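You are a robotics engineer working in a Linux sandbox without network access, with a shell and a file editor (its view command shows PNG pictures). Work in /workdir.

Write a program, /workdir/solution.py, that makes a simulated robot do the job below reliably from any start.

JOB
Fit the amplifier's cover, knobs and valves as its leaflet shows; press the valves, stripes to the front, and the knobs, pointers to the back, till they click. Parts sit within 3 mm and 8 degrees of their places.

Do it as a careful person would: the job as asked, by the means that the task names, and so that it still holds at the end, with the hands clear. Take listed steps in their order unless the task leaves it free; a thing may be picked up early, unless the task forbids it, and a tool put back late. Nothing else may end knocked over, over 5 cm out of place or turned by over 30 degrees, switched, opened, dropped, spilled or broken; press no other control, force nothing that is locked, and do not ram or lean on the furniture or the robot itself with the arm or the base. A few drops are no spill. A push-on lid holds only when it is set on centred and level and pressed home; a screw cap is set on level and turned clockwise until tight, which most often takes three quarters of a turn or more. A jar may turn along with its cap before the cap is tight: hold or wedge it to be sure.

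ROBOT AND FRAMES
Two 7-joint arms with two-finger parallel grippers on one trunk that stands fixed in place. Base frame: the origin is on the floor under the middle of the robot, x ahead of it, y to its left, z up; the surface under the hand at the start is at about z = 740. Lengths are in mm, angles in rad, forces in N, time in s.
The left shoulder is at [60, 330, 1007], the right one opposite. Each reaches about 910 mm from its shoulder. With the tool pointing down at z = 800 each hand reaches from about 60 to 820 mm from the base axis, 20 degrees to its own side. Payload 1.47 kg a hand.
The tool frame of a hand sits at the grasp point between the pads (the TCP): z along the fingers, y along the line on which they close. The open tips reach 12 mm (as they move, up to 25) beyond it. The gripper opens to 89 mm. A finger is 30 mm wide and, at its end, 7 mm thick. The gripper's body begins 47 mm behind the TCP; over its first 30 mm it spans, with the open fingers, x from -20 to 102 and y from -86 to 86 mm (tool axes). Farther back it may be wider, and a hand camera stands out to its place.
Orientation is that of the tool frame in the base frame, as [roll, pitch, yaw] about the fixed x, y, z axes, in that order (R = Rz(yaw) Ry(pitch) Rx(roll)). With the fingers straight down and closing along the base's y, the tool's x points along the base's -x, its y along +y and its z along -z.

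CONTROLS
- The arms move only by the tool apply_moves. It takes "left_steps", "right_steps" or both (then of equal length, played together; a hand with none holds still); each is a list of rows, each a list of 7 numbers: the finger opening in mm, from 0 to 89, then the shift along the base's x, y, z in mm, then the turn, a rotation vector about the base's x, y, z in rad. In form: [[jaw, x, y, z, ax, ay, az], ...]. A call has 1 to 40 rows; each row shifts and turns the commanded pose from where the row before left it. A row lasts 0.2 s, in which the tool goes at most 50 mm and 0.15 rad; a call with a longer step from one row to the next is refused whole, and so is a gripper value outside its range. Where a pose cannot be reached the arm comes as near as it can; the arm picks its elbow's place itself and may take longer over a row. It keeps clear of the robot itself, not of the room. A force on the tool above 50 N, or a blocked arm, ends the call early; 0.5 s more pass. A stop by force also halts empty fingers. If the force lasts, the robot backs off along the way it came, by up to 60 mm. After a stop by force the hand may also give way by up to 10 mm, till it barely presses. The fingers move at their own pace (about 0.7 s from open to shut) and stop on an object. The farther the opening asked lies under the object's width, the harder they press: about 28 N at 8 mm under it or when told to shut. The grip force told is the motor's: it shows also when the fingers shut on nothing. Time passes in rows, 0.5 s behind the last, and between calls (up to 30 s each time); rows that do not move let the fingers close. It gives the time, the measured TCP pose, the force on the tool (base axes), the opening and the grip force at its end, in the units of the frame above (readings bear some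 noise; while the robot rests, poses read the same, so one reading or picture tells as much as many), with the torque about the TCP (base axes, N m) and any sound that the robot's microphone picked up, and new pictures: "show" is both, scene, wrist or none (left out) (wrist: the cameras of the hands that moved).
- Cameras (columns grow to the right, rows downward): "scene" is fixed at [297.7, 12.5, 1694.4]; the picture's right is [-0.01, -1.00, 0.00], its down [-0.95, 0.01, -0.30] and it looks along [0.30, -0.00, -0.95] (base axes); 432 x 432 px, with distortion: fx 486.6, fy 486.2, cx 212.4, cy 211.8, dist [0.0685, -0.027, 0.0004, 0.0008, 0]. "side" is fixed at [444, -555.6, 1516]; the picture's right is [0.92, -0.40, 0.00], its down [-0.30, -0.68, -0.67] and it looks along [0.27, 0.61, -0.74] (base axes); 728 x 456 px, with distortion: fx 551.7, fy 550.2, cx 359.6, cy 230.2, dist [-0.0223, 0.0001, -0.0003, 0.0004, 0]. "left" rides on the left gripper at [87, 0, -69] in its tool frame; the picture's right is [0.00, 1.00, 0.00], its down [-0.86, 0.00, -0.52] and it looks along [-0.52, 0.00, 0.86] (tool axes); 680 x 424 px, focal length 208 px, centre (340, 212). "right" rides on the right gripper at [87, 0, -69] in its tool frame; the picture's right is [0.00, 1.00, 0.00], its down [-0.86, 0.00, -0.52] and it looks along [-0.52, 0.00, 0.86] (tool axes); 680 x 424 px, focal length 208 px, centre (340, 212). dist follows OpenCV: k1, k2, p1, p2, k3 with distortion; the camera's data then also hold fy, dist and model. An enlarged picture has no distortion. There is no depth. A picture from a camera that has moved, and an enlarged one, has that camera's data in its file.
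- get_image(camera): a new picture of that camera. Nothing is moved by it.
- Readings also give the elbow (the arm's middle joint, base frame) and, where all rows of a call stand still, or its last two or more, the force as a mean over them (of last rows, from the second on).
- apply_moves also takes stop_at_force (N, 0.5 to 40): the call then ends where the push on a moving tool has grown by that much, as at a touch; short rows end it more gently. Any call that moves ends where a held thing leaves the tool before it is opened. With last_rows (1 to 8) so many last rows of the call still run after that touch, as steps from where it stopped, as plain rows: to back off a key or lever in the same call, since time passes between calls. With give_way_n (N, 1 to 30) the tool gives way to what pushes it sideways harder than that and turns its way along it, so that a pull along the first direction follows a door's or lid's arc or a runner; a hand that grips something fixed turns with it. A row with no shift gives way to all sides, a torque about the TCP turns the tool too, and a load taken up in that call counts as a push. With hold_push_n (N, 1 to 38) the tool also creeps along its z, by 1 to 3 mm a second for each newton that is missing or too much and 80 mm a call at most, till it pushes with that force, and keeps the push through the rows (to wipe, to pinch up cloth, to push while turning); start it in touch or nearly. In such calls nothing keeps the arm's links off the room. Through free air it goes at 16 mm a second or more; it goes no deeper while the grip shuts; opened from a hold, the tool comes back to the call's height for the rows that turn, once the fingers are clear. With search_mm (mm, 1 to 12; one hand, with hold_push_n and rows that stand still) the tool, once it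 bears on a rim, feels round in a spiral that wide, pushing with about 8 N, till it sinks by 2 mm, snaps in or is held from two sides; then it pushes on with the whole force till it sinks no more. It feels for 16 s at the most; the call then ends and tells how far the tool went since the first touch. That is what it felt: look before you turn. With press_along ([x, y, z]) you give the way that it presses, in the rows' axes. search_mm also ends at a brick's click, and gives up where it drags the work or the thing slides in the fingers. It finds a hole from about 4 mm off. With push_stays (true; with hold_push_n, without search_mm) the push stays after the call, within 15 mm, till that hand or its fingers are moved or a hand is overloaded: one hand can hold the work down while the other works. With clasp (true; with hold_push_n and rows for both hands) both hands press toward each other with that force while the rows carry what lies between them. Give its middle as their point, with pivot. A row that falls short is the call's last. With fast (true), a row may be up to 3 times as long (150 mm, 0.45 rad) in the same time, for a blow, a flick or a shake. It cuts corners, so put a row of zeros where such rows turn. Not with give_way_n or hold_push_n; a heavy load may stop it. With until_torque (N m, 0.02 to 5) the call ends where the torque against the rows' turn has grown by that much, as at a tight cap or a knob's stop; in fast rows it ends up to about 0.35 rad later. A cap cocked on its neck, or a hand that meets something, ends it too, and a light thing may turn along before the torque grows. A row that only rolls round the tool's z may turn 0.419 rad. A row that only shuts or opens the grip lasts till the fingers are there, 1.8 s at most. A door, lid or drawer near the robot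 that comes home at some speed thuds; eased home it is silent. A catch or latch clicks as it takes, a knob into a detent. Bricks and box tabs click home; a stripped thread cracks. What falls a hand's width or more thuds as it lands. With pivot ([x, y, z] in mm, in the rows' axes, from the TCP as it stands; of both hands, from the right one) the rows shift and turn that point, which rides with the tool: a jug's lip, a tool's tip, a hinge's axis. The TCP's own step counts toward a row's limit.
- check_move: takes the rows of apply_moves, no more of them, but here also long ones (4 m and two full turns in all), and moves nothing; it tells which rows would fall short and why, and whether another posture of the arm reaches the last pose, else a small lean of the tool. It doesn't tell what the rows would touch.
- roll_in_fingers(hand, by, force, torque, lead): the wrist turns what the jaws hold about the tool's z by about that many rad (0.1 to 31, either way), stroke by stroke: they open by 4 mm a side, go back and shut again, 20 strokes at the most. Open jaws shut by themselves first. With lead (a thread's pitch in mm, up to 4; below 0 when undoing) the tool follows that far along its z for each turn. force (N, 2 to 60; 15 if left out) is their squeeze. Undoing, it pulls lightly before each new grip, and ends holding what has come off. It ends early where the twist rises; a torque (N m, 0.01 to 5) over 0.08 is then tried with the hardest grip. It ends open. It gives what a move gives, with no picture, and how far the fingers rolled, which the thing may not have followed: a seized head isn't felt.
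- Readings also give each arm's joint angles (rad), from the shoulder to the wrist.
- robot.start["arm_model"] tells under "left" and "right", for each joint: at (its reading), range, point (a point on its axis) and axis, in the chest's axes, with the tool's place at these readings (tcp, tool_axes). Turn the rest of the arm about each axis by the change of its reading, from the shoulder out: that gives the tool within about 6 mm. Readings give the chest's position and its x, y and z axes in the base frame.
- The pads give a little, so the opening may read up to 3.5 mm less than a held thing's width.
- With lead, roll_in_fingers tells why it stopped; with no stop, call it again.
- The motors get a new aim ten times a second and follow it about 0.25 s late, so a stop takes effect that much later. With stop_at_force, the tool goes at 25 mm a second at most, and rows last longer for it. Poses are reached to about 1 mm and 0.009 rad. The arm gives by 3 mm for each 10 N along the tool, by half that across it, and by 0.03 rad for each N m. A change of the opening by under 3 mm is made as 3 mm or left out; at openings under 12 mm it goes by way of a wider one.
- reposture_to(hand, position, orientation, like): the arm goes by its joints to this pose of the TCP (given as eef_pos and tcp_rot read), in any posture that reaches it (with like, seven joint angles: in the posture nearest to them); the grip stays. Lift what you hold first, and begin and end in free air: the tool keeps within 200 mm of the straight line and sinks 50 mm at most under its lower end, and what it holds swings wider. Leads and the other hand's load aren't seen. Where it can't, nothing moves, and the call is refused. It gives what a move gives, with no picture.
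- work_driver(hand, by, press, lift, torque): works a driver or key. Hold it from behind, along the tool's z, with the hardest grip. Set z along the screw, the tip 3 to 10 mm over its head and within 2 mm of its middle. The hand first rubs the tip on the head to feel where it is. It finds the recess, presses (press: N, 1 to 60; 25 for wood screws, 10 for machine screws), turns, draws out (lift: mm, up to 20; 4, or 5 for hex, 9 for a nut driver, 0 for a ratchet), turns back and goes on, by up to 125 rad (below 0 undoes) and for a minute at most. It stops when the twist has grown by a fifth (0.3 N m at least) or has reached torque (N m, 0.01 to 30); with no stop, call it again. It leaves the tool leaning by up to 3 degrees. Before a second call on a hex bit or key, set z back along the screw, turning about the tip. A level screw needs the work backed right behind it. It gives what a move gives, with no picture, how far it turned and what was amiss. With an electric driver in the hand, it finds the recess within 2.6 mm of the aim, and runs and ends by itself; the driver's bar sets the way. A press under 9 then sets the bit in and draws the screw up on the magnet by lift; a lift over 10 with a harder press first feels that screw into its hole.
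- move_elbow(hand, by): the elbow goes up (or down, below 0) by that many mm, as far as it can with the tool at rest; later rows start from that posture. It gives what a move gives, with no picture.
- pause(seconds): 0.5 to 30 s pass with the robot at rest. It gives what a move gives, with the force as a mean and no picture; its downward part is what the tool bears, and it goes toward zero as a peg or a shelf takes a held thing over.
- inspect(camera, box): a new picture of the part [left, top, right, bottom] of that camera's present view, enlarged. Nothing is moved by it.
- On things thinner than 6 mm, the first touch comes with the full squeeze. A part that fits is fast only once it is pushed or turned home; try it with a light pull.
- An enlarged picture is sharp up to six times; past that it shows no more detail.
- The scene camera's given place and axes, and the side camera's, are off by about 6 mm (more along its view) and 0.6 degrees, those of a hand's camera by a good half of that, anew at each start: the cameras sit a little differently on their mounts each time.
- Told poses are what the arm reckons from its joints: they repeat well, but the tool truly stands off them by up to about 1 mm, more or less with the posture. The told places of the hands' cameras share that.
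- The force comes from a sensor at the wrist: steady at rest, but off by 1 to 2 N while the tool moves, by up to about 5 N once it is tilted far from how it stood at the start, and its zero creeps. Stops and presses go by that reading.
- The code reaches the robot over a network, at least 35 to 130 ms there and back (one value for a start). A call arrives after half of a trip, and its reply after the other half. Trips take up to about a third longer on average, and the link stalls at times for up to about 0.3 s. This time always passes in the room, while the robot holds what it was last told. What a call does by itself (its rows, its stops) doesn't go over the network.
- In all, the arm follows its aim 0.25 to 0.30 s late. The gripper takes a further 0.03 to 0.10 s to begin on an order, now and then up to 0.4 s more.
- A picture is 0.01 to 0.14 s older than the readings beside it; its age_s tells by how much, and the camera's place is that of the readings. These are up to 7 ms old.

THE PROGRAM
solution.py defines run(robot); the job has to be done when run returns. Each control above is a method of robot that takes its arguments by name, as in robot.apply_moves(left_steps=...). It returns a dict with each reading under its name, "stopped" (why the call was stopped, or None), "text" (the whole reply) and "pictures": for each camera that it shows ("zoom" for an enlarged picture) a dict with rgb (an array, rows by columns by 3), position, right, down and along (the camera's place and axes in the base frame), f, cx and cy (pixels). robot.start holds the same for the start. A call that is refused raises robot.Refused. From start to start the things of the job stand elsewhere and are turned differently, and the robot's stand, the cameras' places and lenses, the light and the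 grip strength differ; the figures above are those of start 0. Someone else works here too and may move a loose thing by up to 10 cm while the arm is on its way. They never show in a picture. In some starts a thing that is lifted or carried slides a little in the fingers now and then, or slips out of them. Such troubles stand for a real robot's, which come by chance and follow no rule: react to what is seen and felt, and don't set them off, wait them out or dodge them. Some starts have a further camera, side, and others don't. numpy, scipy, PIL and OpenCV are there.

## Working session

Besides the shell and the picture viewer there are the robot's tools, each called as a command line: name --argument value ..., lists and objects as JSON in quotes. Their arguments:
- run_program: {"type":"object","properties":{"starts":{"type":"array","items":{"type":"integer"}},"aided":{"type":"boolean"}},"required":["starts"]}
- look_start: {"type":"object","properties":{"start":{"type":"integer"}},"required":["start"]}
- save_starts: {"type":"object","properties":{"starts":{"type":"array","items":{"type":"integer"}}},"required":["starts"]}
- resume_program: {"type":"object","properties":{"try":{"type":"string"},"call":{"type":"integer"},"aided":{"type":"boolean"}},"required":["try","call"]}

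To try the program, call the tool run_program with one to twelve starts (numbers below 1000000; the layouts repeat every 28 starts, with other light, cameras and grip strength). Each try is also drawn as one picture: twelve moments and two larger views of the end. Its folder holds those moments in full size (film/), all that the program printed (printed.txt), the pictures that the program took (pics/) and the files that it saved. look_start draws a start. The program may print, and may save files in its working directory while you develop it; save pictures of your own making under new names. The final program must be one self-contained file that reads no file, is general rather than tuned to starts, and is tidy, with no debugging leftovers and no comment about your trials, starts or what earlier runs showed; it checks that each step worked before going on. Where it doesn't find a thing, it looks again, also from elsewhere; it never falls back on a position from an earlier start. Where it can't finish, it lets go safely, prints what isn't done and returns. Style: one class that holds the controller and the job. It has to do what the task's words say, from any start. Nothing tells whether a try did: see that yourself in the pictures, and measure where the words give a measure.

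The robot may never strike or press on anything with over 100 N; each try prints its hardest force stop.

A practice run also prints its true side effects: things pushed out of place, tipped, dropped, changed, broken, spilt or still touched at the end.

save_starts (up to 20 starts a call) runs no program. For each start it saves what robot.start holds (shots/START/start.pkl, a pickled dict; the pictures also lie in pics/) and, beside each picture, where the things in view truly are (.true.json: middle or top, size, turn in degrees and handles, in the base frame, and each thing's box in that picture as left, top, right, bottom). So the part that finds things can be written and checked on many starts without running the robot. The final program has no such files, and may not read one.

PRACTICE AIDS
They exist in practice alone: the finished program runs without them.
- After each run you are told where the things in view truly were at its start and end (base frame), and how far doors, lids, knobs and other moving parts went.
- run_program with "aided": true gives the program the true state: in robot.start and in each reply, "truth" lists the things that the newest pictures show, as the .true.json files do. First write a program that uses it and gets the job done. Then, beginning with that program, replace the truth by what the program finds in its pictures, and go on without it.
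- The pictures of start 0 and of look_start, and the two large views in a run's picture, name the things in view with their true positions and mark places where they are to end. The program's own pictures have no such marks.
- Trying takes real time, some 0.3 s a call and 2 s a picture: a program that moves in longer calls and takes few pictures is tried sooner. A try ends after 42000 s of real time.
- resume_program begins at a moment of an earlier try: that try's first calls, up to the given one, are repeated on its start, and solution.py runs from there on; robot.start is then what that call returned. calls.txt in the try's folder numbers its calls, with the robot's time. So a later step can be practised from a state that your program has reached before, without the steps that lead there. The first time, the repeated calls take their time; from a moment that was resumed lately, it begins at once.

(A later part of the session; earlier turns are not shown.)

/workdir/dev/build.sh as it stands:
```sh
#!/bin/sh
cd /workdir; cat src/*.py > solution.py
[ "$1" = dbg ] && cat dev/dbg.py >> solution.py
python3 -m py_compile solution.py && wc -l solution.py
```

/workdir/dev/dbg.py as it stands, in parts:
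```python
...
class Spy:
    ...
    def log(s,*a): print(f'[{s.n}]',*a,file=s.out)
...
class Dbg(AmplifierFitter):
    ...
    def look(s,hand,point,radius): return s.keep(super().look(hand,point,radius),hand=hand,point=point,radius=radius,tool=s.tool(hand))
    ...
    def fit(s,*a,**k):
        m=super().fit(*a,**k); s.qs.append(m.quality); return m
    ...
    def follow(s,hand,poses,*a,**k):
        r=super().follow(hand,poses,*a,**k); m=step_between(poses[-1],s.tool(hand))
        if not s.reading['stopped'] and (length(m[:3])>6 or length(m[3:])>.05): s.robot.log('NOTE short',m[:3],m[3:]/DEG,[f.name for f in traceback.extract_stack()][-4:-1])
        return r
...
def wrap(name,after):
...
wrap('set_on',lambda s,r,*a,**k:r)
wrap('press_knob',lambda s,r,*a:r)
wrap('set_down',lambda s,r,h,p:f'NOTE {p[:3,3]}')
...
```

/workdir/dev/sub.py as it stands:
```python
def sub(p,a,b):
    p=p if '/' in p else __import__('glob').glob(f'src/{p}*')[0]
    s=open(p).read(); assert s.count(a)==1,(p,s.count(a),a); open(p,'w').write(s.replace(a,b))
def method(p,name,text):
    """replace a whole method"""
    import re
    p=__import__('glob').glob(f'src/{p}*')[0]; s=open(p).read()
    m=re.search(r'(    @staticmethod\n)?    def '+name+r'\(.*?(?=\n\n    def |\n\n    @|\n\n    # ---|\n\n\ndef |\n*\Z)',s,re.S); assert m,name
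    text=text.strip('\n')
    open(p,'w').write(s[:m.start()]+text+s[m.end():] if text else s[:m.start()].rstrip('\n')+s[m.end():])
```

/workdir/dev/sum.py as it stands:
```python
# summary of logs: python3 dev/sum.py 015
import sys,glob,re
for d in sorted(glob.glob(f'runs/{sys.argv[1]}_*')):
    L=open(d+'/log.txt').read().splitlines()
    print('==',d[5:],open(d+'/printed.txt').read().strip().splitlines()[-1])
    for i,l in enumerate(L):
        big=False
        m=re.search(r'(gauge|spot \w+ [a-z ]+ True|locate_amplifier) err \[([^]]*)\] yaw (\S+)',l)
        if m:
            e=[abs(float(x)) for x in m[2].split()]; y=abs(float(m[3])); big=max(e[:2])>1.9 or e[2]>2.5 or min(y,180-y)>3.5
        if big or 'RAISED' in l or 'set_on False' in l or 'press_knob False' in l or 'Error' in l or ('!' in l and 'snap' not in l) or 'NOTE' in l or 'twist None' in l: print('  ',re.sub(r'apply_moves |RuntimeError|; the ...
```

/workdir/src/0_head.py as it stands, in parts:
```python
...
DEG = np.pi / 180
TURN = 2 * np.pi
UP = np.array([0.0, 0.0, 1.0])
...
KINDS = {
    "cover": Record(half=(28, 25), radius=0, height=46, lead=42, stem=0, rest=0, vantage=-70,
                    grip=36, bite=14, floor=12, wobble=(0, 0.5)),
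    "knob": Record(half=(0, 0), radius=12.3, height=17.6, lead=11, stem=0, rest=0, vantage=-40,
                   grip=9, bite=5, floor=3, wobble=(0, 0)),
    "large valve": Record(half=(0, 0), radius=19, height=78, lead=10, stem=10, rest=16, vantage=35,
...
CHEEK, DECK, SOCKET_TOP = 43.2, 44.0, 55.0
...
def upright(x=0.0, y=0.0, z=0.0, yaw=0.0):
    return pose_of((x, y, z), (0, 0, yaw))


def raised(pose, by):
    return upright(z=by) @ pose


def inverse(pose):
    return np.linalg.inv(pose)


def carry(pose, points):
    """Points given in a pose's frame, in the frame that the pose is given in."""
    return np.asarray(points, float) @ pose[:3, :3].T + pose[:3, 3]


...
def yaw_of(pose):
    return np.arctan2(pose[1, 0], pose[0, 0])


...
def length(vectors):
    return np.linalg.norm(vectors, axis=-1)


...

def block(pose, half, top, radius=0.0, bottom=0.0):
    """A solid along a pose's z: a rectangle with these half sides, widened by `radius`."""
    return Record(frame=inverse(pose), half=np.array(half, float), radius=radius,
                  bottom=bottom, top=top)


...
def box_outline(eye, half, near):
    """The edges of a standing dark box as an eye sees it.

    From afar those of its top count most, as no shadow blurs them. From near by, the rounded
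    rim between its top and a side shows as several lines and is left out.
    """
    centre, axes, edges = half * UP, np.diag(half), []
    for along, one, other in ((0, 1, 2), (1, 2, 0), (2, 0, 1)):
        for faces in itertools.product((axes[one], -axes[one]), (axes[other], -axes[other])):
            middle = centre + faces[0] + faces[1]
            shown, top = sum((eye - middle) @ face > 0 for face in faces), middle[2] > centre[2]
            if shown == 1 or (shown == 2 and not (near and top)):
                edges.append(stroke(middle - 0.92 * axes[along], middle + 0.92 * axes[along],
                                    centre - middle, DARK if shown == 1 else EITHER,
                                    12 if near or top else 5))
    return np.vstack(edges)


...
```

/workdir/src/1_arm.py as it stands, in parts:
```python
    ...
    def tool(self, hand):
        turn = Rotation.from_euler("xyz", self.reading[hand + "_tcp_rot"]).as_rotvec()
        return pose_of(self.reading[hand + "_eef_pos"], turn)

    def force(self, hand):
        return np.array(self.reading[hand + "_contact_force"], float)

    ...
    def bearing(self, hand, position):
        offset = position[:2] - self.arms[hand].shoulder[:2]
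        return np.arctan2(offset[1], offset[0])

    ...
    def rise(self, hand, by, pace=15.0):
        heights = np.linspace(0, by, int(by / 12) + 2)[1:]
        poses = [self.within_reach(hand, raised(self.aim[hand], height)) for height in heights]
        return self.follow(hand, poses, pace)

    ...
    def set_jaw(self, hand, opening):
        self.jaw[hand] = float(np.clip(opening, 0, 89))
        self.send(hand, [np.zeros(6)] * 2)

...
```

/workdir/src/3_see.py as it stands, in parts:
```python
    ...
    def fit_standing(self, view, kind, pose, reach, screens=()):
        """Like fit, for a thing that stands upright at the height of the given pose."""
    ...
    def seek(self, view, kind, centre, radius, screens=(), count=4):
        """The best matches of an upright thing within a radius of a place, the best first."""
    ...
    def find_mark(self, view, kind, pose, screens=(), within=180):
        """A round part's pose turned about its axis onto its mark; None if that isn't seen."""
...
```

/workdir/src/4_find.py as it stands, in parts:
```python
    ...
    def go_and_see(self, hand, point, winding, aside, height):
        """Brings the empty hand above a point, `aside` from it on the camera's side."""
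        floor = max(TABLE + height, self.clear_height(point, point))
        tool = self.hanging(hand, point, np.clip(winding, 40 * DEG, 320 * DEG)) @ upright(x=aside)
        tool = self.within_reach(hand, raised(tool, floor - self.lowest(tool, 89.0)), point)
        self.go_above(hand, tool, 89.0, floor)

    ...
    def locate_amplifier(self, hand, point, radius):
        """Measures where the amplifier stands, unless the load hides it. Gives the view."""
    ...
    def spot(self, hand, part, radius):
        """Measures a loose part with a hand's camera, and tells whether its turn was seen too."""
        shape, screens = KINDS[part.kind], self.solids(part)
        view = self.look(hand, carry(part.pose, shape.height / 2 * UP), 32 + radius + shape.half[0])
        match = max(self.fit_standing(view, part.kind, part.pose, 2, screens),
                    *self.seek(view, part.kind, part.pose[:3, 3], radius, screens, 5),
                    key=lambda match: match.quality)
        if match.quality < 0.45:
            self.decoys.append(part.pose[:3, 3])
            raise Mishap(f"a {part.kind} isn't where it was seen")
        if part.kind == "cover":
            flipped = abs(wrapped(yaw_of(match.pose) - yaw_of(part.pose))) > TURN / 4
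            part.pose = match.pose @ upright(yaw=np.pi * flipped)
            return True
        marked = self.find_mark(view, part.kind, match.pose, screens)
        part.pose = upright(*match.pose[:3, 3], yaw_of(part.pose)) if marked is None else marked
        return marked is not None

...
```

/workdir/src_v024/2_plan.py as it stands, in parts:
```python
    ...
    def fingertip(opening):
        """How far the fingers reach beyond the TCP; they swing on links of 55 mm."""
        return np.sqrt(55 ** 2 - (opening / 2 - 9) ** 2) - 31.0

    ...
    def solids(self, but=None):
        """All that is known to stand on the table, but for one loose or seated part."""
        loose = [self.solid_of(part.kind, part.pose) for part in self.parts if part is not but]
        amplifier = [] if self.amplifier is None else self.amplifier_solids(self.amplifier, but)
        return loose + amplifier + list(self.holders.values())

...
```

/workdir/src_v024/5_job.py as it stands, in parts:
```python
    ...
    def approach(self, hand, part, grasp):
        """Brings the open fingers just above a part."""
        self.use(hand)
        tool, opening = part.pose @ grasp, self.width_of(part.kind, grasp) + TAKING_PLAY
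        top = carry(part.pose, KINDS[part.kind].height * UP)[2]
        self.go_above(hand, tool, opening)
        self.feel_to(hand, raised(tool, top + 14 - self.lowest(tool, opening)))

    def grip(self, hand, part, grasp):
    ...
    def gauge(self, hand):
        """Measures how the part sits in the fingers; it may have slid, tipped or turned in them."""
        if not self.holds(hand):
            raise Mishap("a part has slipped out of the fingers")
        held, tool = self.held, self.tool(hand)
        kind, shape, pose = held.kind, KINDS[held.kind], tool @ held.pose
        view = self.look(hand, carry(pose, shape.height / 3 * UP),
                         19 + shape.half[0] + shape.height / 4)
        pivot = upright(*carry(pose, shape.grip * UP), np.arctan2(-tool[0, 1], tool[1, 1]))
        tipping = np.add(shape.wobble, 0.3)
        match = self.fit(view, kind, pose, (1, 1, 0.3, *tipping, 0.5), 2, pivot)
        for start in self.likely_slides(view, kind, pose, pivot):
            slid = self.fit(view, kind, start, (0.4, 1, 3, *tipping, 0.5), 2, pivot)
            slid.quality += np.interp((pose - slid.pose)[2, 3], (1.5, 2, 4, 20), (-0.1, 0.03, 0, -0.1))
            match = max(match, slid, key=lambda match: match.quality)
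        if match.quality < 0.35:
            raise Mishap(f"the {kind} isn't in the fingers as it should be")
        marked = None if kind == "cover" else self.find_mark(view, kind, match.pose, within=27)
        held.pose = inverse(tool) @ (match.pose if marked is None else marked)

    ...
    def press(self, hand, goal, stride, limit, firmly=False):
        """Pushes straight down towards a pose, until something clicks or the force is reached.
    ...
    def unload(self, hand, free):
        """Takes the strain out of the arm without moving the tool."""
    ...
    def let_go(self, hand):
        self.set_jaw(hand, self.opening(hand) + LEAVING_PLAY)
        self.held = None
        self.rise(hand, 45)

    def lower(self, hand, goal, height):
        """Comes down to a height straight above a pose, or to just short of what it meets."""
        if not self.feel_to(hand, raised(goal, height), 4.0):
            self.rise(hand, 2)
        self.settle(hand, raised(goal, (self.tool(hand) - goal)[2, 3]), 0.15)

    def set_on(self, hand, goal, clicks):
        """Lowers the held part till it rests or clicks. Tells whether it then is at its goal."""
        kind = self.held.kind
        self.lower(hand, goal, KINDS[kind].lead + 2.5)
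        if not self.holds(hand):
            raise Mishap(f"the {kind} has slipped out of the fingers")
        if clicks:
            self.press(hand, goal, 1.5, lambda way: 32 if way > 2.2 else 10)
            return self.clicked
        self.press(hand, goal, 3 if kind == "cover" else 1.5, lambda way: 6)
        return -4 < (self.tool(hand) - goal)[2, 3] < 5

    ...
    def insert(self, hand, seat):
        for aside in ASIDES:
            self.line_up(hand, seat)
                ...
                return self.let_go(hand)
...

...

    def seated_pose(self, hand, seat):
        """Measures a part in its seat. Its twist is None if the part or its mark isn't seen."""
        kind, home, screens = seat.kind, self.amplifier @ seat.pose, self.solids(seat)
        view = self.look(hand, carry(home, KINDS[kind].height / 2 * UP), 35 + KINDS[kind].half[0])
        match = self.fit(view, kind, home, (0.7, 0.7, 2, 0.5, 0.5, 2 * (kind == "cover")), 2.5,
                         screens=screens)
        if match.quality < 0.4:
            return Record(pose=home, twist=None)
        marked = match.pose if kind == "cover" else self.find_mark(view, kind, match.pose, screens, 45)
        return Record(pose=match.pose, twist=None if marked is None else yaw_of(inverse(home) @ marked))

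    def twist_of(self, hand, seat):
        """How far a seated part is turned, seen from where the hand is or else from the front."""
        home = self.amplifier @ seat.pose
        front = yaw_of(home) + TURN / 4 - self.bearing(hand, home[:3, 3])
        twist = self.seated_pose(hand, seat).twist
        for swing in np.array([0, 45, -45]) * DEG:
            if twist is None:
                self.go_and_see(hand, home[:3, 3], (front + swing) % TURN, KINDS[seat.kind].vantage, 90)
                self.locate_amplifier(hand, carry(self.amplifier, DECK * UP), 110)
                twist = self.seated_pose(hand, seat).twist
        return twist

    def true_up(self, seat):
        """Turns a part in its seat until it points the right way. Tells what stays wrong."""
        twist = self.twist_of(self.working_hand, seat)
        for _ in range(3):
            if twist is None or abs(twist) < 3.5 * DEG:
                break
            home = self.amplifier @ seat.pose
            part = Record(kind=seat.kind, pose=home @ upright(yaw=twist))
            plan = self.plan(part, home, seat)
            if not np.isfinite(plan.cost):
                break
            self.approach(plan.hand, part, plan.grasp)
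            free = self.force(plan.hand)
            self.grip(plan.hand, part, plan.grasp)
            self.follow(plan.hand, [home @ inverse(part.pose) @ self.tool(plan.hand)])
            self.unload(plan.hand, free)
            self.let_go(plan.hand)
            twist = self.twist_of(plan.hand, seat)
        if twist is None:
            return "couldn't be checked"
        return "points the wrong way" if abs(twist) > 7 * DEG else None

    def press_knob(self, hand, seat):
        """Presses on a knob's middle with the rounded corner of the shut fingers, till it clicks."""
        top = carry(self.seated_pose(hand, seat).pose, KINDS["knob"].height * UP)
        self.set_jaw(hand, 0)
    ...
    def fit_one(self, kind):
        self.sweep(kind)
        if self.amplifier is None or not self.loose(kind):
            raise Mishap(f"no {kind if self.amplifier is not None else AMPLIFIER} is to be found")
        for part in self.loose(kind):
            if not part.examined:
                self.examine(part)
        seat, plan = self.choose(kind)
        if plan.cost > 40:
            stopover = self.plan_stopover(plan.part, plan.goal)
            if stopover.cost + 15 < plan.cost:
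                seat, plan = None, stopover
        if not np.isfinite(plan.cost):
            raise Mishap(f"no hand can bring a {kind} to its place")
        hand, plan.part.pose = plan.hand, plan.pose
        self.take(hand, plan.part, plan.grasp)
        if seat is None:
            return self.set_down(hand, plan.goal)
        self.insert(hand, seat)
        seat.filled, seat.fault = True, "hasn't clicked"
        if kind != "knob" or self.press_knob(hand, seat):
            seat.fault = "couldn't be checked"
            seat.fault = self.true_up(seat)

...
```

```bash
cd /workdir && python3 - <<'E'
import sys; sys.path.insert(0,'dev')
from sub import *
sub('0','''    From afar those of its top count most, as no shadow blurs them. From near by, the rounded
    rim between its top and a side shows as several lines and is left out.''','''    Those of its top count most, as no shadow blurs them. Its rim is rounded: from afar the top
    looks a little smaller, and from very near the rim shows as several lines and is left out.''')
sub('0','''            if shown == 1 or (shown == 2 and not (near and top)):
''','''            middle[:2] -= top * np.sign(middle[:2]) * max(0, length(eye) - 200) / 1500
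            if shown == 1 or (shown == 2 and not (near and top)):
''')
E
python3 - <<'E'
import glob,re,numpy as np
R={}
for d in sorted(glob.glob('/workdir/runs/02[14]_*')):
    kind=None; pressed=False
    for l in open(d+'/log.txt'):
        m=re.search(r'\] take \w+ ([a-z ]+) w',l)
        if m: kind=m[1]; pressed=False
        if 'press_knob' in l: pressed=True
        m=re.search(r'seated_pose .* off \[([^]]*)\] twist (\S+) q(\S+)',l)
        if m: R.setdefault(kind+(' pressed' if pressed else ''),[]).append([*map(float,m[1].split()),np.nan if m[2]=='None' else float(m[2]),float(m[3])])
np.set_printoptions(precision=1,suppress=True)
for k,a in R.items():
    a=np.array(a); print(k,len(a),'none',np.isnan(a[:,3]).sum(),'min',np.nanmin(a,0),'max',np.nanmax(a,0))
E
grep -h -B1 -A1 "set_on False" runs/024_start19/log.txt runs/024_start20/log.txt | cut -c1-200; grep -h -B4 "set_on False" runs/024_start19/log.txt runs/024_start20/log.txt | grep "gauge\|locate"| cut -c1-200
```

```text
cover 18 none 0 min [-0.6 -0.8 -1.7 -0.3  0.8] max [ 0.9  0.9 -0.3  0.4  1. ]
knob 36 none 0 min [-0.7 -0.8  0.3 -1.2  0.8] max [0.9 0.6 1.9 1.8 1. ]
knob pressed 44 none 8 min [-0.7 -0.7 -0.7 -1.6  0.4] max [1.2 0.6 0.9 2.  1. ]
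large valve 68 none 30 min [-0.4 -0.7 -0.7 -4.9  0.6] max [0.6 1.3 1.4 5.8 1. ]
small valve 40 none 4 min [-0.4 -0.8  0.2 -1.7  0.9] max [0.7 0.7 1.7 1.8 1. ]
rectifier valve 26 none 8 min [-0.7 -0.5  0.1 -3.   0.8] max [0.4 0.4 1.3 2.4 1. ]
[172] press None 12.6/1 10.4/1 10.6/2 10.6/6 10.6/6 end [ 0.8  0.4 10.6 -0.2 -2.6  6.5]  
[172] set_on False  
[175] gauge err [ 0.4 -0.6  0.5] yaw 0.5 tilt 0/0 change [ 0.1  0.  -0.1 -0.  -0.  -0. ] w24.0 q0.89 
--
[168] press None 12.1/-0 10.5/0 10.6/2 10.6/5 10.5/6 end [ 0.1  0.2 10.5  0.9 -1.9  6.2]  
[168] set_on False  
[171] gauge err [-0.9  0.   0.8] yaw 0.3 tilt 0/1 change [-0.   0.   0.  -0.   0.   0.3] w25.0 q1.00 
[157] locate_amplifier err [0.5 0.2 0. ] yaw 0.2 tilt 0/0 [552.48, 15.22] q0.86 
[159] gauge err [0.2 0.1 1. ] yaw 1.0 tilt 0/0 change [ 0.1  0.  -0.2  0.1 -0.   0.2] w24.0 q0.92 
[160] locate_amplifier err [0.  0.7 0. ] yaw 0.2 tilt 0/0 [552.02, 15.67] q0.85 
[153] locate_amplifier err [-1.5  0.6  0. ] yaw 0.6 tilt 0/0 [522.49, -32.41] q0.88 
[155] gauge err [-0.3  0.4  0.6] yaw -0.4 tilt 0/0 change [ 0.1  0.1 -0.1 -0.1 -0.  -0.2] w25.0 q0.98 
[156] locate_amplifier err [-1.6  0.4  0. ] yaw 0.5 tilt 0/0 [522.38, -32.63] q0.51 
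```

```bash
cd /workdir && python3 - <<'E'
import sys; sys.path.insert(0,'dev')
from sub import *
sub('5','''        """Lowers the held part till it rests or clicks. Tells whether it then is at its goal."""
''','''        """Lowers the held part till it rests or clicks. Tells whether it has found its goal."""
''')
sub('5','return -4 < (self.tool(hand) - goal)[2, 3] < 5','return -4 < (self.tool(hand) - goal)[2, 3] < max(5, KINDS[kind].lead / 3)')
method('5','seated_pose','''
    def seated_pose(self, hand, seat):
        """Measures a part in its seat. Its twist is None if the part or its mark isn't seen."""
        kind, home, screens = seat.kind, self.amplifier @ seat.pose, self.solids(seat)
        shape, slack = KINDS[kind], (0.7, 0.7, 2, 0.5, 0.5, 2 * (kind == "cover"))
        view = self.look(hand, carry(home, shape.height / 2 * UP), 35 + shape.half[0])
        match = best_of(self.fit(view, kind, raised(home, height), slack, 2.5, screens=screens)
                        for height in np.arange(0, shape.lead / 3, 4))
        if match.quality < 0.4:
            return Record(pose=home, proud=0.0, twist=None)
        pose = match.pose
        marked = pose if kind == "cover" else self.find_mark(view, kind, pose, screens, 45)
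        return Record(pose=pose, proud=(pose - home)[2, 3],
                      twist=None if marked is None else yaw_of(inverse(home) @ marked))
''')
method('5','twist_of','''
    def inspect_seat(self, hand, seat):
        """Like seated_pose, seen from where the hand is or else from the amplifier's front."""
        home = self.amplifier @ seat.pose
        front = yaw_of(home) + TURN / 4 - self.bearing(hand, home[:3, 3])
        seated = self.seated_pose(hand, seat)
        for winding in (front + np.array([0, 45, -45]) * DEG) % TURN:
            if seated.twist is None:
                self.go_and_see(hand, home[:3, 3], winding, KINDS[seat.kind].vantage, 90)
                self.locate_amplifier(hand, carry(self.amplifier, DECK * UP), 110)
                seated = self.seated_pose(hand, seat)
        return seated
''')
method('5','true_up','''
    def true_up(self, seat):
        """Turns a part in its seat until it points the right way. Tells what stays wrong."""
        seated = self.inspect_seat(self.working_hand, seat)
        for _ in range(3):
            if seated.twist is None or abs(seated.twist) < 3.5 * DEG:
                break
            home = self.amplifier @ seat.pose
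            part = Record(kind=seat.kind, pose=home @ upright(yaw=seated.twist))
            plan = self.plan(part, home, seat)
            if not np.isfinite(plan.cost):
                break
            self.approach(plan.hand, part, plan.grasp)
            free = self.force(plan.hand)
            self.grip(plan.hand, part, plan.grasp)
            self.follow(plan.hand, [home @ inverse(part.pose) @ self.tool(plan.hand)])
            self.unload(plan.hand, free)
            self.let_go(plan.hand)
            seated = self.inspect_seat(plan.hand, seat)
        if seated.twist is None:
            return "couldn't be checked"
        if seated.proud > 3:
            return "stands proud"
        return "points the wrong way" if abs(seated.twist) > 7 * DEG else None
''')
method('5','press_knob','''
    def press_home(self, hand, seat):
        """Presses on a knob till it clicks, or lightly on a cover that has stuck short of home.

        The rounded corner of the shut fingers bears on the middle of the part's top.
        """
        seated, clicks = self.seated_pose(hand, seat), seat.kind == "knob"
        if not clicks and seated.proud < 2:
            return True
        top = carry(seated.pose, (KINDS[seat.kind].height - seated.proud) * UP)
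        self.set_jaw(hand, 0)
        corners = carry(self.aim[hand], [(x, 0, self.fingertip(0) - 4) for x in (-11, 11)])
        goal = upright(*top + 4 * UP - corners[corners[:, 2].argmin()]) @ self.aim[hand]
        for _ in range(3):
            self.lower(hand, goal, seated.proud + 3)
            self.press(hand, goal, 2.5, lambda way: 24 if clicks else 10, firmly=clicks)
            if self.clicked or not clicks:
                break
        self.rise(hand, 45)
        self.set_jaw(hand, 70)
        return self.clicked or not clicks
''')
sub('5','if kind != "knob" or self.press_knob(hand, seat):','if "valve" in kind or self.press_home(hand, seat):')
sub('5','match = max(match, slid, key=lambda match: match.quality)','match = best_of([match, slid])')
sub('4','''        match = max(self.fit_standing(view, part.kind, part.pose, 2, screens),
                    *self.seek(view, part.kind, part.pose[:3, 3], radius, screens, 5),
                    key=lambda match: match.quality)
''','''        match = best_of([self.fit_standing(view, part.kind, part.pose, 2, screens),
                         *self.seek(view, part.kind, part.pose[:3, 3], radius, screens, 5)])
''')
sub('0','def block(','''def best_of(matches):
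    return max(matches, key=lambda match: match.quality)


def block(''')
sub('dev/dbg.py',"wrap('press_knob'","wrap('press_home'")
sub('dev/sum.py',"press_knob False","press_home False")
sub('dev/sum.py'," or 'twist None' in l","")
sub('dev/sum.py',"or 'NOTE' in l","or ('NOTE' in l and 'short' not in l) or 'NO AMP' in l")
sub('dev/sum.py',"max(e[:2])>1.9","max(e[:2])>2.6")
E
dev/build.sh dbg
```

```text
1470 solution.py
```

run_program --starts '[21,23,100,101,102,103,104,105,106,107,108,109]' --aided true

```text
start 21: the program ran to its end; ended at 739 s after 500 calls; force stops 0; side effects: none; picture: runs/025_start21/film.png
truly, at the start (base frame, mm): valve amplifier middle [598.0, -14.0, 783.0], turned -169.0 degrees; transformer cover middle [777.0, -6.0, 763.0], turned -6.0 degrees; large valve middle [619.0, 147.0, 790.0], turned -58.0 degrees; large valve middle [470.0, 167.0, 790.0], turned -153.0 degrees; rectifier valve middle [544.0, 157.0, 782.0], turned -128.0 degrees; small valve middle [564.0, -156.0, 777.0], turned -41.0 degrees; small valve middle [504.0, -154.0, 777.0], turned -126.0 degrees; control knob middle [696.0, -188.0, 749.0], turned -135.0 degrees; control knob middle [683.0, -241.0, 749.0], turned -36.0 degrees; short valve holder middle [534.0, -155.0, 748.0], turned -91.0 degrees; gauze panel middle [562.0, -350.0, 787.0], turned -90.0 degrees; gauze panel middle [604.0, -350.0, 787.0], turned -90.0 degrees; gauze panel middle [646.0, -350.0, 787.0], turned -90.0 degrees; panel holder middle [625.0, -350.0, 748.0], turned -90.0 degrees; gauze panel middle [688.0, -350.0, 787.0], turned -90.0 degrees; long valve holder middle [544.0, 157.0, 748.0], turned -98.0 degrees
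truly, at the end (base frame, mm): valve amplifier middle [598.0, -14.0, 783.0], turned -169.0 degrees; transformer cover middle [605.0, -49.0, 807.0], turned 11.0 degrees; large valve middle [543.0, -55.0, 829.0], turned -169.0 degrees; large valve middle [665.0, -31.0, 829.0], turned -169.0 degrees; rectifier valve middle [590.0, 27.0, 821.0], turned -168.0 degrees; small valve middle [634.0, 12.0, 817.0], turned -169.0 degrees; small valve middle [555.0, -4.0, 817.0], turned -169.0 degrees; control knob middle [658.0, 45.0, 793.0], turned -169.0 degrees; control knob middle [521.0, 18.0, 793.0], turned -170.0 degrees; thumb nut middle [519.0, -470.0, 748.0], turned -90.0 degrees; thumb nut middle [519.0, -540.0, 748.0], turned -90.0 degrees; gauze panel middle [562.0, -350.0, 787.0], turned -90.0 degrees; gauze panel middle [604.0, -350.0, 787.0], turned -90.0 degrees; cheese safe frame middle [628.0, -505.0, 797.0], turned -90.0 degrees; gauze panel middle [646.0, -350.0, 787.0], turned -90.0 degrees; panel holder middle [625.0, -350.0, 748.0], turned -90.0 degrees
Interrupted: a knob isn't where it was seen.
The amplifier is complete.
filled 8 calls 500 t 738.5

start 23: the program ran to its end; ended at 692 s after 464 calls; force stops 0; side effects: none; picture: runs/025_start23/film.png
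truly, at the start (base frame, mm): valve amplifier middle [590.0, -10.0, 783.0], turned 161.0 degrees; transformer cover middle [424.0, 15.0, 763.0], turned -15.0 degrees; large valve middle [621.0, 180.0, 790.0], turned -57.0 degrees; large valve middle [472.0, 199.0, 790.0], turned -152.0 degrees; rectifier valve middle [546.0, 189.0, 782.0], turned -127.0 degrees; small valve middle [647.0, -155.0, 777.0], turned -45.0 degrees; small valve middle [588.0, -149.0, 777.0], turned -130.0 degrees; control knob middle [604.0, -240.0, 749.0], turned -129.0 degrees; control knob middle [412.0, -212.0, 749.0], turned 62.0 degrees; long valve holder middle [546.0, 189.0, 748.0], turned -97.0 degrees; gauze panel middle [512.0, -350.0, 787.0], turned -90.0 degrees; short valve holder middle [618.0, -152.0, 748.0], turned -95.0 degrees; gauze panel middle [554.0, -350.0, 787.0], turned -90.0 degrees; gauze panel middle [596.0, -350.0, 787.0], turned -90.0 degrees; panel holder middle [575.0, -350.0, 748.0], turned -90.0 degrees
truly, at the end (base frame, mm): valve amplifier middle [590.0, -10.0, 783.0], turned 161.0 degrees; transformer cover middle [578.0, -44.0, 807.0], turned -19.0 degrees; large valve middle [521.0, -18.0, 829.0], turned 160.0 degrees; large valve middle [638.0, -59.0, 829.0], turned 160.0 degrees; rectifier valve middle [603.0, 29.0, 821.0], turned 161.0 degrees; small valve middle [558.0, 20.0, 817.0], turned 160.0 degrees; small valve middle [633.0, -6.0, 817.0], turned 161.0 degrees; control knob middle [539.0, 57.0, 793.0], turned 160.0 degrees; control knob middle [671.0, 10.0, 793.0], turned 161.0 degrees; thumb nut middle [469.0, -470.0, 748.0], turned -90.0 degrees; thumb nut middle [469.0, -540.0, 748.0], turned -90.0 degrees; gauze panel middle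 [512.0, -350.0, 787.0], turned -90.0 degrees; gauze panel middle [554.0, -350.0, 787.0], turned -90.0 degrees; cheese safe frame middle [578.0, -505.0, 797.0], turned -90.0 degrees; gauze panel middle [596.0, -350.0, 787.0], turned -90.0 degrees; panel holder middle [575.0, -350.0, 748.0], turned -90.0 degrees
The amplifier is complete.
filled 8 calls 464 t 691.7

start 100: the program ran to its end; ended at 655 s after 451 calls; force stops 0; side effects: none; picture: runs/025_start100/film.png
truly, at the start (base frame, mm): valve amplifier middle [513.0, 3.0, 783.0], turned -172.0 degrees; transformer cover middle [738.0, 8.0, 763.0], turned -71.0 degrees; large valve middle [701.0, 163.0, 790.0], turned -63.0 degrees; large valve middle [555.0, 196.0, 790.0], turned -158.0 degrees; rectifier valve middle [628.0, 180.0, 782.0], turned -133.0 degrees; small valve middle [656.0, -142.0, 777.0], turned -36.0 degrees; small valve middle [596.0, -146.0, 777.0], turned -121.0 degrees; control knob middle [737.0, -102.0, 749.0], turned -45.0 degrees; control knob middle [487.0, -155.0, 749.0], turned -50.0 degrees; long valve holder middle [628.0, 180.0, 748.0], turned -103.0 degrees; short valve holder middle [626.0, -144.0, 748.0], turned -86.0 degrees; gauze panel middle [562.0, -350.0, 787.0], turned -90.0 degrees; gauze panel middle [604.0, -350.0, 787.0], turned -90.0 degrees
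truly, at the end (base frame, mm): valve amplifier middle [513.0, 3.0, 783.0], turned -172.0 degrees; transformer cover middle [518.0, -32.0, 807.0], turned 8.0 degrees; large valve middle [578.0, -19.0, 829.0], turned -173.0 degrees; large valve middle [455.0, -35.0, 829.0], turned -172.0 degrees; rectifier valve middle [507.0, 44.0, 821.0], turned -170.0 degrees; small valve middle [550.0, 26.0, 817.0], turned -172.0 degrees; small valve middle [471.0, 15.0, 817.0], turned -172.0 degrees; control knob middle [576.0, 58.0, 793.0], turned -173.0 degrees; control knob middle [437.0, 39.0, 793.0], turned -174.0 degrees; thumb nut middle [519.0, -470.0, 748.0], turned -90.0 degrees; thumb nut middle [519.0, -540.0, 748.0], turned -90.0 degrees; gauze panel middle [562.0, -350.0, 787.0], turned -90.0 degrees; gauze panel middle [604.0, -350.0, 787.0], turned -90.0 degrees; cheese safe frame middle [628.0, -505.0, 797.0], turned -90.0 degrees; gauze panel middle [646.0, -350.0, 787.0], turned -90.0 degrees; panel holder middle [625.0, -350.0, 748.0], turned -90.0 degrees
The amplifier is complete.
filled 8 calls 451 t 655.4

start 101: the program ran to its end; ended at 642 s after 462 calls; force stops 0; side effects: none; picture: runs/025_start101/film.png
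truly, at the start (base frame, mm): valve amplifier middle [578.0, -85.0, 783.0], turned -78.0 degrees; transformer cover middle [726.0, -258.0, 763.0], turned 125.0 degrees; large valve middle [659.0, 102.0, 790.0], turned -39.0 degrees; large valve middle [511.0, 73.0, 790.0], turned -134.0 degrees; rectifier valve middle [585.0, 87.0, 782.0], turned -109.0 degrees; small valve middle [533.0, -233.0, 777.0], turned -41.0 degrees; small valve middle [473.0, -232.0, 777.0], turned -126.0 degrees; control knob middle [631.0, -234.0, 749.0], turned -105.0 degrees; control knob middle [474.0, -304.0, 749.0], turned 1.0 degrees; long valve holder middle [585.0, 87.0, 748.0], turned -79.0 degrees; short valve holder middle [503.0, -232.0, 748.0], turned -91.0 degrees; gauze panel middle [562.0, -450.0, 787.0], turned -90.0 degrees; gauze panel middle [604.0, -450.0, 787.0], turned -90.0 degrees; gauze panel middle [646.0, -450.0, 787.0], turned -90.0 degrees
truly, at the end (base frame, mm): valve amplifier middle [578.0, -85.0, 783.0], turned -78.0 degrees; transformer cover middle [614.0, -77.0, 807.0], turned 102.0 degrees; large valve middle [595.0, -18.0, 829.0], turned -80.0 degrees; large valve middle [620.0, -140.0, 829.0], turned -79.0 degrees; rectifier valve middle [537.0, -94.0, 821.0], turned -78.0 degrees; small valve middle [552.0, -50.0, 817.0], turned -81.0 degrees; small valve middle [569.0, -128.0, 817.0], turned -78.0 degrees; control knob middle [519.0, -26.0, 793.0], turned -79.0 degrees; control knob middle [547.0, -163.0, 793.0], turned -79.0 degrees; gauze panel middle [562.0, -450.0, 787.0], turned -90.0 degrees; thumb nut middle [519.0, -570.0, 748.0], turned -90.0 degrees; gauze panel middle [604.0, -450.0, 787.0], turned -90.0 degrees; thumb nut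 middle [519.0, -640.0, 748.0], turned -90.0 degrees; gauze panel middle [646.0, -450.0, 787.0], turned -90.0 degrees; panel holder middle [625.0, -450.0, 748.0], turned -90.0 degrees; cheese safe frame middle [628.0, -605.0, 797.0], turned -90.0 degrees
Interrupted: a knob isn't where it was seen.
The amplifier is complete.
filled 8 calls 462 t 642.4

start 102: the program ran to its end; ended at 737 s after 483 calls; force stops 0; side effects: none; picture: runs/025_start102/film.png
truly, at the start (base frame, mm): valve amplifier middle [583.0, 2.0, 783.0], turned 6.0 degrees; transformer cover middle [748.0, -87.0, 763.0], turned -159.0 degrees; large valve middle [651.0, 151.0, 790.0], turned -63.0 degrees; large valve middle [504.0, 184.0, 790.0], turned -158.0 degrees; rectifier valve middle [577.0, 167.0, 782.0], turned -133.0 degrees; small valve middle [655.0, -119.0, 777.0], turned -39.0 degrees; small valve middle [595.0, -121.0, 777.0], turned -124.0 degrees; control knob middle [732.0, -176.0, 749.0], turned -95.0 degrees; control knob middle [584.0, -246.0, 749.0], turned -26.0 degrees; long valve holder middle [577.0, 167.0, 748.0], turned -103.0 degrees; gauze panel middle [562.0, -350.0, 787.0], turned -90.0 degrees; short valve holder middle [625.0, -120.0, 748.0], turned -89.0 degrees; gauze panel middle [604.0, -350.0, 787.0], turned -90.0 degrees; gauze panel middle [646.0, -350.0, 787.0], turned -90.0 degrees; panel holder middle [625.0, -350.0, 748.0], turned -90.0 degrees; gauze panel middle [688.0, -350.0, 787.0], turned -90.0 degrees
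truly, at the end (base frame, mm): valve amplifier middle [583.0, 2.0, 783.0], turned 6.0 degrees; transformer cover middle [580.0, 38.0, 807.0], turned -174.0 degrees; large valve middle [642.0, 38.0, 829.0], turned 6.0 degrees; large valve middle [518.0, 25.0, 829.0], turned 6.0 degrees; rectifier valve middle [587.0, -40.0, 821.0], turned 6.0 degrees; small valve middle [545.0, -20.0, 817.0], turned 6.0 degrees; small valve middle [624.0, -12.0, 817.0], turned 5.0 degrees; control knob middle [518.0, -51.0, 793.0], turned 6.0 degrees; control knob middle [657.0, -37.0, 793.0], turned 5.0 degrees; thumb nut middle [519.0, -470.0, 748.0], turned -90.0 degrees; thumb nut middle [519.0, -540.0, 748.0], turned -90.0 degrees; gauze panel middle [562.0, -350.0, 787.0], turned -90.0 degrees; gauze panel middle [604.0, -350.0, 787.0], turned -90.0 degrees; cheese safe frame middle [628.0, -505.0, 797.0], turned -90.0 degrees; gauze panel middle [646.0, -350.0, 787.0], turned -90.0 degrees; panel holder middle [625.0, -350.0, 748.0], turned -90.0 degrees
The amplifier is complete.
filled 8 calls 483 t 736.8

start 103: the program ran to its end; ended at 806 s after 497 calls; force stops 0; side effects: none; picture: runs/025_start103/film.png
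truly, at the start (base frame, mm): valve amplifier middle [552.0, 15.0, 783.0], turned 154.0 degrees; transformer cover middle [750.0, 82.0, 763.0], turned -84.0 degrees; large valve middle [751.0, 178.0, 790.0], turned -59.0 degrees; large valve middle [603.0, 202.0, 790.0], turned -154.0 degrees; rectifier valve middle [677.0, 190.0, 782.0], turned -129.0 degrees; small valve middle [779.0, -44.0, 777.0], turned -10.0 degrees; small valve middle [727.0, -74.0, 777.0], turned -95.0 degrees; control knob middle [672.0, -190.0, 749.0], turned -88.0 degrees; control knob middle [594.0, -249.0, 749.0], turned -31.0 degrees; gauze panel middle [612.0, -350.0, 787.0], turned -90.0 degrees
truly, at the end (base frame, mm): valve amplifier middle [552.0, 15.0, 783.0], turned 154.0 degrees; transformer cover middle [537.0, -18.0, 807.0], turned -26.0 degrees; large valve middle [483.0, 15.0, 829.0], turned 154.0 degrees; large valve middle [595.0, -39.0, 829.0], turned 154.0 degrees; rectifier valve middle [570.0, 53.0, 821.0], turned 156.0 degrees; small valve middle [524.0, 49.0, 817.0], turned 154.0 degrees; small valve middle [596.0, 14.0, 817.0], turned 155.0 degrees; control knob middle [509.0, 87.0, 793.0], turned 152.0 degrees; control knob middle [635.0, 26.0, 793.0], turned 153.0 degrees; thumb nut middle [569.0, -470.0, 748.0], turned -90.0 degrees; thumb nut middle [569.0, -540.0, 748.0], turned -90.0 degrees; gauze panel middle [612.0, -350.0, 787.0], turned -90.0 degrees; gauze panel middle [654.0, -350.0, 787.0], turned -90.0 degrees; cheese safe frame middle [678.0, -505.0, 797.0], turned -90.0 degrees; gauze panel middle [696.0, -350.0, 787.0], turned -90.0 degrees; panel holder middle [675.0, -350.0, 748.0], turned -90.0 degrees
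Interrupted: a cover isn't where it was seen.
The amplifier is complete.
filled 8 calls 497 t 806.4

start 104: the program ran to its end; ended at 660 s after 458 calls; force stops 0; side effects: none; picture: runs/025_start104/film.png
truly, at the start (base frame, mm): valve amplifier middle [524.0, -33.0, 783.0], turned 150.0 degrees; transformer cover middle [783.0, -159.0, 763.0], turned -37.0 degrees; large valve middle [754.0, 153.0, 790.0], turned -41.0 degrees; large valve middle [606.0, 130.0, 790.0], turned -136.0 degrees; rectifier valve middle [680.0, 141.0, 782.0], turned -111.0 degrees; small valve middle [707.0, -204.0, 777.0], turned -47.0 degrees; small valve middle [648.0, -196.0, 777.0], turned -132.0 degrees; control knob middle [641.0, -295.0, 749.0], turned -163.0 degrees; control knob middle [545.0, -225.0, 749.0], turned -39.0 degrees; long valve holder middle [680.0, 141.0, 748.0], turned -81.0 degrees; gauze panel middle [612.0, -400.0, 787.0], turned -90.0 degrees; gauze panel middle [654.0, -400.0, 787.0], turned -90.0 degrees
truly, at the end (base frame, mm): valve amplifier middle [524.0, -33.0, 783.0], turned 150.0 degrees; transformer cover middle [507.0, -64.0, 807.0], turned -29.0 degrees; large valve middle [455.0, -28.0, 829.0], turned 151.0 degrees; large valve middle [563.0, -90.0, 829.0], turned 150.0 degrees; rectifier valve middle [545.0, 3.0, 821.0], turned 152.0 degrees; small valve middle [498.0, 2.0, 817.0], turned 151.0 degrees; small valve middle [568.0, -37.0, 817.0], turned 151.0 degrees; control knob middle [486.0, 42.0, 793.0], turned 150.0 degrees; control knob middle [608.0, -28.0, 793.0], turned 151.0 degrees; thumb nut middle [569.0, -520.0, 748.0], turned -90.0 degrees; thumb nut middle [569.0, -590.0, 748.0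], turned -90.0 degrees; gauze panel middle [612.0, -400.0, 787.0], turned -90.0 degrees; gauze panel middle [654.0, -400.0, 787.0], turned -90.0 degrees; cheese safe frame middle [678.0, -555.0, 797.0], turned -90.0 degrees; gauze panel middle [696.0, -400.0, 787.0], turned -90.0 degrees; panel holder middle [675.0, -400.0, 748.0], turned -90.0 degrees
The amplifier is complete.
filled 8 calls 458 t 659.9

start 105: the program ran to its end; ended at 820 s after 512 calls; force stops 0; side effects: none; picture: runs/025_start105/film.png
truly, at the start (base frame, mm): valve amplifier middle [598.0, -14.0, 783.0], turned -169.0 degrees; transformer cover middle [777.0, -6.0, 763.0], turned -6.0 degrees; large valve middle [619.0, 147.0, 790.0], turned -58.0 degrees; large valve middle [470.0, 167.0, 790.0], turned -153.0 degrees; rectifier valve middle [544.0, 157.0, 782.0], turned -128.0 degrees; small valve middle [564.0, -156.0, 777.0], turned -41.0 degrees; small valve middle [504.0, -154.0, 777.0], turned -126.0 degrees; control knob middle [696.0, -188.0, 749.0], turned -135.0 degrees; control knob middle [683.0, -241.0, 749.0], turned -36.0 degrees; short valve holder middle [534.0, -155.0, 748.0], turned -91.0 degrees; gauze panel middle [562.0, -350.0, 787.0], turned -90.0 degrees; gauze panel middle [604.0, -350.0, 787.0], turned -90.0 degrees; long valve holder middle [544.0, 157.0, 748.0], turned -98.0 degrees; gauze panel middle [646.0, -350.0, 787.0], turned -90.0 degrees; panel holder middle [625.0, -350.0, 748.0], turned -90.0 degrees; gauze panel middle [688.0, -350.0, 787.0], turned -90.0 degrees
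truly, at the end (base frame, mm): valve amplifier middle [598.0, -14.0, 783.0], turned -169.0 degrees; transformer cover middle [605.0, -49.0, 807.0], turned 11.0 degrees; large valve middle [543.0, -55.0, 829.0], turned -169.0 degrees; large valve middle [665.0, -31.0, 829.0], turned -169.0 degrees; rectifier valve middle [590.0, 27.0, 821.0], turned -168.0 degrees; small valve middle [555.0, -4.0, 817.0], turned -170.0 degrees; small valve middle [634.0, 11.0, 817.0], turned -168.0 degrees; control knob middle [521.0, 18.0, 793.0], turned -169.0 degrees; control knob middle [658.0, 45.0, 793.0], turned -169.0 degrees; thumb nut middle [519.0, -470.0, 748.0], turned -90.0 degrees; thumb nut middle [519.0, -540.0, 748.0], turned -90.0 degrees; gauze panel middle [562.0, -350.0, 787.0], turned -90.0 degrees; gauze panel middle [604.0, -350.0, 787.0], turned -90.0 degrees; cheese safe frame middle [628.0, -505.0, 797.0], turned -90.0 degrees; gauze panel middle [646.0, -350.0, 787.0], turned -90.0 degrees; panel holder middle [625.0, -350.0, 748.0], turned -90.0 degrees
Interrupted: the right hand was stopped on its way: stopped in row 7 (right hand): the held thing left the tool; the commanded pose is now the measured one.
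Interrupted: the right hand was stopped on its way: None.
The amplifier is complete.
filled 8 calls 512 t 819.9

start 106: the program ran to its end; ended at 666 s after 453 calls; force stops 0; side effects: none; picture: runs/025_start106/film.png
truly, at the start (base frame, mm): valve amplifier middle [619.0, 15.0, 783.0], turned -95.0 degrees; transformer cover middle [704.0, -156.0, 763.0], turned -156.0 degrees; large valve middle [701.0, 178.0, 790.0], turned -60.0 degrees; large valve middle [553.0, 204.0, 790.0], turned -155.0 degrees; rectifier valve middle [627.0, 191.0, 782.0], turned -130.0 degrees; small valve middle [619.0, -148.0, 777.0], turned -38.0 degrees; small valve middle [559.0, -150.0, 777.0], turned -123.0 degrees; control knob middle [673.0, -248.0, 749.0], turned -110.0 degrees; control knob middle [524.0, -243.0, 749.0], turned -67.0 degrees; short valve holder middle [589.0, -149.0, 748.0], turned -88.0 degrees; gauze panel middle [562.0, -350.0, 787.0], turned -90.0 degrees; gauze panel middle [604.0, -350.0, 787.0], turned -90.0 degrees; gauze panel middle [646.0, -350.0, 787.0], turned -90.0 degrees; long valve holder middle [627.0, 191.0, 748.0], turned -100.0 degrees; panel holder middle [625.0, -350.0, 748.0], turned -90.0 degrees; gauze panel middle [688.0, -350.0, 787.0], turned -90.0 degrees
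truly, at the end (base frame, mm): valve amplifier middle [619.0, 15.0, 783.0], turned -95.0 degrees; transformer cover middle [655.0, 11.0, 807.0], turned 85.0 degrees; large valve middle [643.0, -49.0, 829.0], turned -98.0 degrees; large valve middle [655.0, 74.0, 829.0], turned -97.0 degrees; rectifier valve middle [577.0, 19.0, 821.0], turned -96.0 degrees; small valve middle [605.0, 57.0, 817.0], turned -94.0 degrees; small valve middle [597.0, -23.0, 817.0], turned -96.0 degrees; control knob middle [567.0, -50.0, 793.0], turned -96.0 degrees; control knob middle [580.0, 89.0, 793.0], turned -95.0 degrees; thumb nut middle [519.0, -470.0, 748.0], turned -90.0 degrees; thumb nut middle [519.0, -540.0, 748.0], turned -90.0 degrees; gauze panel middle [562.0, -350.0, 787.0], turned -90.0 degrees; gauze panel middle [604.0, -350.0, 787.0], turned -90.0 degrees; cheese safe frame middle [628.0, -505.0, 797.0], turned -90.0 degrees; gauze panel middle [646.0, -350.0, 787.0], turned -90.0 degrees; panel holder middle [625.0, -350.0, 748.0], turned -90.0 degrees
The amplifier is complete.
filled 8 calls 453 t 665.7

start 107: the program ran to its end; ended at 713 s after 473 calls; force stops 0; side effects: none; picture: runs/025_start107/film.png
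truly, at the start (base frame, mm): valve amplifier middle [590.0, -10.0, 783.0], turned 161.0 degrees; transformer cover middle [424.0, 15.0, 763.0], turned -15.0 degrees; large valve middle [621.0, 180.0, 790.0], turned -57.0 degrees; large valve middle [472.0, 199.0, 790.0], turned -152.0 degrees; rectifier valve middle [546.0, 189.0, 782.0], turned -127.0 degrees; small valve middle [647.0, -155.0, 777.0], turned -45.0 degrees; small valve middle [588.0, -149.0, 777.0], turned -130.0 degrees; control knob middle [604.0, -240.0, 749.0], turned -129.0 degrees; control knob middle [412.0, -212.0, 749.0], turned 62.0 degrees; gauze panel middle [512.0, -350.0, 787.0], turned -90.0 degrees; gauze panel middle [554.0, -350.0, 787.0], turned -90.0 degrees; long valve holder middle [546.0, 189.0, 748.0], turned -97.0 degrees; gauze panel middle [596.0, -350.0, 787.0], turned -90.0 degrees; short valve holder middle [618.0, -152.0, 748.0], turned -95.0 degrees; panel holder middle [575.0, -350.0, 748.0], turned -90.0 degrees; gauze panel middle [638.0, -350.0, 787.0], turned -90.0 degrees
truly, at the end (base frame, mm): valve amplifier middle [590.0, -10.0, 783.0], turned 161.0 degrees; transformer cover middle [578.0, -44.0, 807.0], turned -19.0 degrees; large valve middle [638.0, -59.0, 829.0], turned 160.0 degrees; large valve middle [521.0, -18.0, 829.0], turned 161.0 degrees; rectifier valve middle [604.0, 29.0, 821.0], turned 162.0 degrees; small valve middle [558.0, 20.0, 817.0], turned 160.0 degrees; small valve middle [633.0, -6.0, 817.0], turned 161.0 degrees; control knob middle [539.0, 57.0, 793.0], turned 160.0 degrees; control knob middle [671.0, 10.0, 793.0], turned 161.0 degrees; thumb nut middle [469.0, -470.0, 748.0], turned -90.0 degrees; thumb nut middle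 [469.0, -540.0, 748.0], turned -90.0 degrees; gauze panel middle [512.0, -350.0, 787.0], turned -90.0 degrees; gauze panel middle [554.0, -350.0, 787.0], turned -90.0 degrees; cheese safe frame middle [578.0, -505.0, 797.0], turned -90.0 degrees; gauze panel middle [596.0, -350.0, 787.0], turned -90.0 degrees; panel holder middle [575.0, -350.0, 748.0], turned -90.0 degrees
The amplifier is complete.
filled 8 calls 473 t 712.9

start 108: the program ran to its end; ended at 752 s after 490 calls; force stops 0; side effects: none; picture: runs/025_start108/film.png
truly, at the start (base frame, mm): valve amplifier middle [668.0, -21.0, 783.0], turned 11.0 degrees; transformer cover middle [442.0, -70.0, 763.0], turned -44.0 degrees; large valve middle [743.0, 166.0, 790.0], turned -40.0 degrees; large valve middle [595.0, 141.0, 790.0], turned -135.0 degrees; rectifier valve middle [669.0, 153.0, 782.0], turned -110.0 degrees; small valve middle [653.0, -143.0, 777.0], turned -31.0 degrees; small valve middle [594.0, -152.0, 777.0], turned -116.0 degrees; control knob middle [617.0, -222.0, 749.0], turned -130.0 degrees; control knob middle [471.0, -219.0, 749.0], turned -8.0 degrees; gauze panel middle [562.0, -350.0, 787.0], turned -90.0 degrees; gauze panel middle [604.0, -350.0, 787.0], turned -90.0 degrees; long valve holder middle [669.0, 153.0, 748.0], turned -80.0 degrees; short valve holder middle [624.0, -148.0, 748.0], turned -81.0 degrees; gauze panel middle [646.0, -350.0, 787.0], turned -90.0 degrees; panel holder middle [625.0, -350.0, 748.0], turned -90.0 degrees; gauze panel middle [688.0, -350.0, 787.0], turned -90.0 degrees
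truly, at the end (base frame, mm): valve amplifier middle [668.0, -21.0, 783.0], turned 11.0 degrees; transformer cover middle [661.0, 15.0, 807.0], turned 11.0 degrees; large valve middle [723.0, 21.0, 829.0], turned 12.0 degrees; large valve middle [601.0, -4.0, 829.0], turned 12.0 degrees; rectifier valve middle [676.0, -62.0, 821.0], turned 10.0 degrees; small valve middle [632.0, -46.0, 817.0], turned 11.0 degrees; small valve middle [711.0, -30.0, 817.0], turned 11.0 degrees; control knob middle [745.0, -52.0, 793.0], turned 11.0 degrees; control knob middle [608.0, -80.0, 793.0], turned 10.0 degrees; thumb nut middle [519.0, -470.0, 748.0], turned -90.0 degrees; thumb nut middle [519.0, -540.0, 748.0], turned -90.0 degrees; gauze panel middle [562.0, -350.0, 787.0], turned -90.0 degrees; gauze panel middle [604.0, -350.0, 787.0], turned -90.0 degrees; cheese safe frame middle [628.0, -505.0, 797.0], turned -90.0 degrees; gauze panel middle [646.0, -350.0, 787.0], turned -90.0 degrees; panel holder middle [625.0, -350.0, 748.0], turned -90.0 degrees
The amplifier is complete.
filled 8 calls 490 t 751.6

start 109: the program ran to its end; ended at 735 s after 475 calls; force stops 0; side effects: none; picture: runs/025_start109/film.png
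truly, at the start (base frame, mm): valve amplifier middle [600.0, 23.0, 783.0], turned -4.0 degrees; transformer cover middle [774.0, -144.0, 763.0], turned 156.0 degrees; large valve middle [617.0, 193.0, 790.0], turned -39.0 degrees; large valve middle [470.0, 164.0, 790.0], turned -134.0 degrees; rectifier valve middle [544.0, 179.0, 782.0], turned -109.0 degrees; small valve middle [624.0, -129.0, 777.0], turned -30.0 degrees; small valve middle [565.0, -139.0, 777.0], turned -115.0 degrees; control knob middle [619.0, -211.0, 749.0], turned -112.0 degrees; control knob middle [502.0, -125.0, 749.0], turned -56.0 degrees; short valve holder middle [594.0, -134.0, 748.0], turned -80.0 degrees; gauze panel middle [562.0, -350.0, 787.0], turned -90.0 degrees; long valve holder middle [544.0, 179.0, 748.0], turned -79.0 degrees; gauze panel middle [604.0, -350.0, 787.0], turned -90.0 degrees; gauze panel middle [646.0, -350.0, 787.0], turned -90.0 degrees; panel holder middle [625.0, -350.0, 748.0], turned -90.0 degrees; gauze panel middle [688.0, -350.0, 787.0], turned -90.0 degrees
truly, at the end (base frame, mm): valve amplifier middle [600.0, 23.0, 783.0], turned -4.0 degrees; transformer cover middle [603.0, 59.0, 807.0], turned 175.0 degrees; large valve middle [664.0, 49.0, 829.0], turned -4.0 degrees; large valve middle [541.0, 58.0, 829.0], turned -5.0 degrees; rectifier valve middle [597.0, -18.0, 821.0], turned -4.0 degrees; small valve middle [559.0, 9.0, 817.0], turned -5.0 degrees; small valve middle [639.0, 3.0, 817.0], turned -5.0 degrees; control knob middle [527.0, -17.0, 793.0], turned -5.0 degrees; control knob middle [667.0, -28.0, 793.0], turned -5.0 degrees; thumb nut middle [519.0, -470.0, 748.0], turned -90.0 degrees; thumb nut middle [519.0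, -540.0, 748.0], turned -90.0 degrees; gauze panel middle [562.0, -350.0, 787.0], turned -90.0 degrees; gauze panel middle [604.0, -350.0, 787.0], turned -90.0 degrees; cheese safe frame middle [628.0, -505.0, 797.0], turned -90.0 degrees; gauze panel middle [646.0, -350.0, 787.0], turned -90.0 degrees; panel holder middle [625.0, -350.0, 748.0], turned -90.0 degrees
The amplifier is complete.
filled 8 calls 475 t 735.2
```

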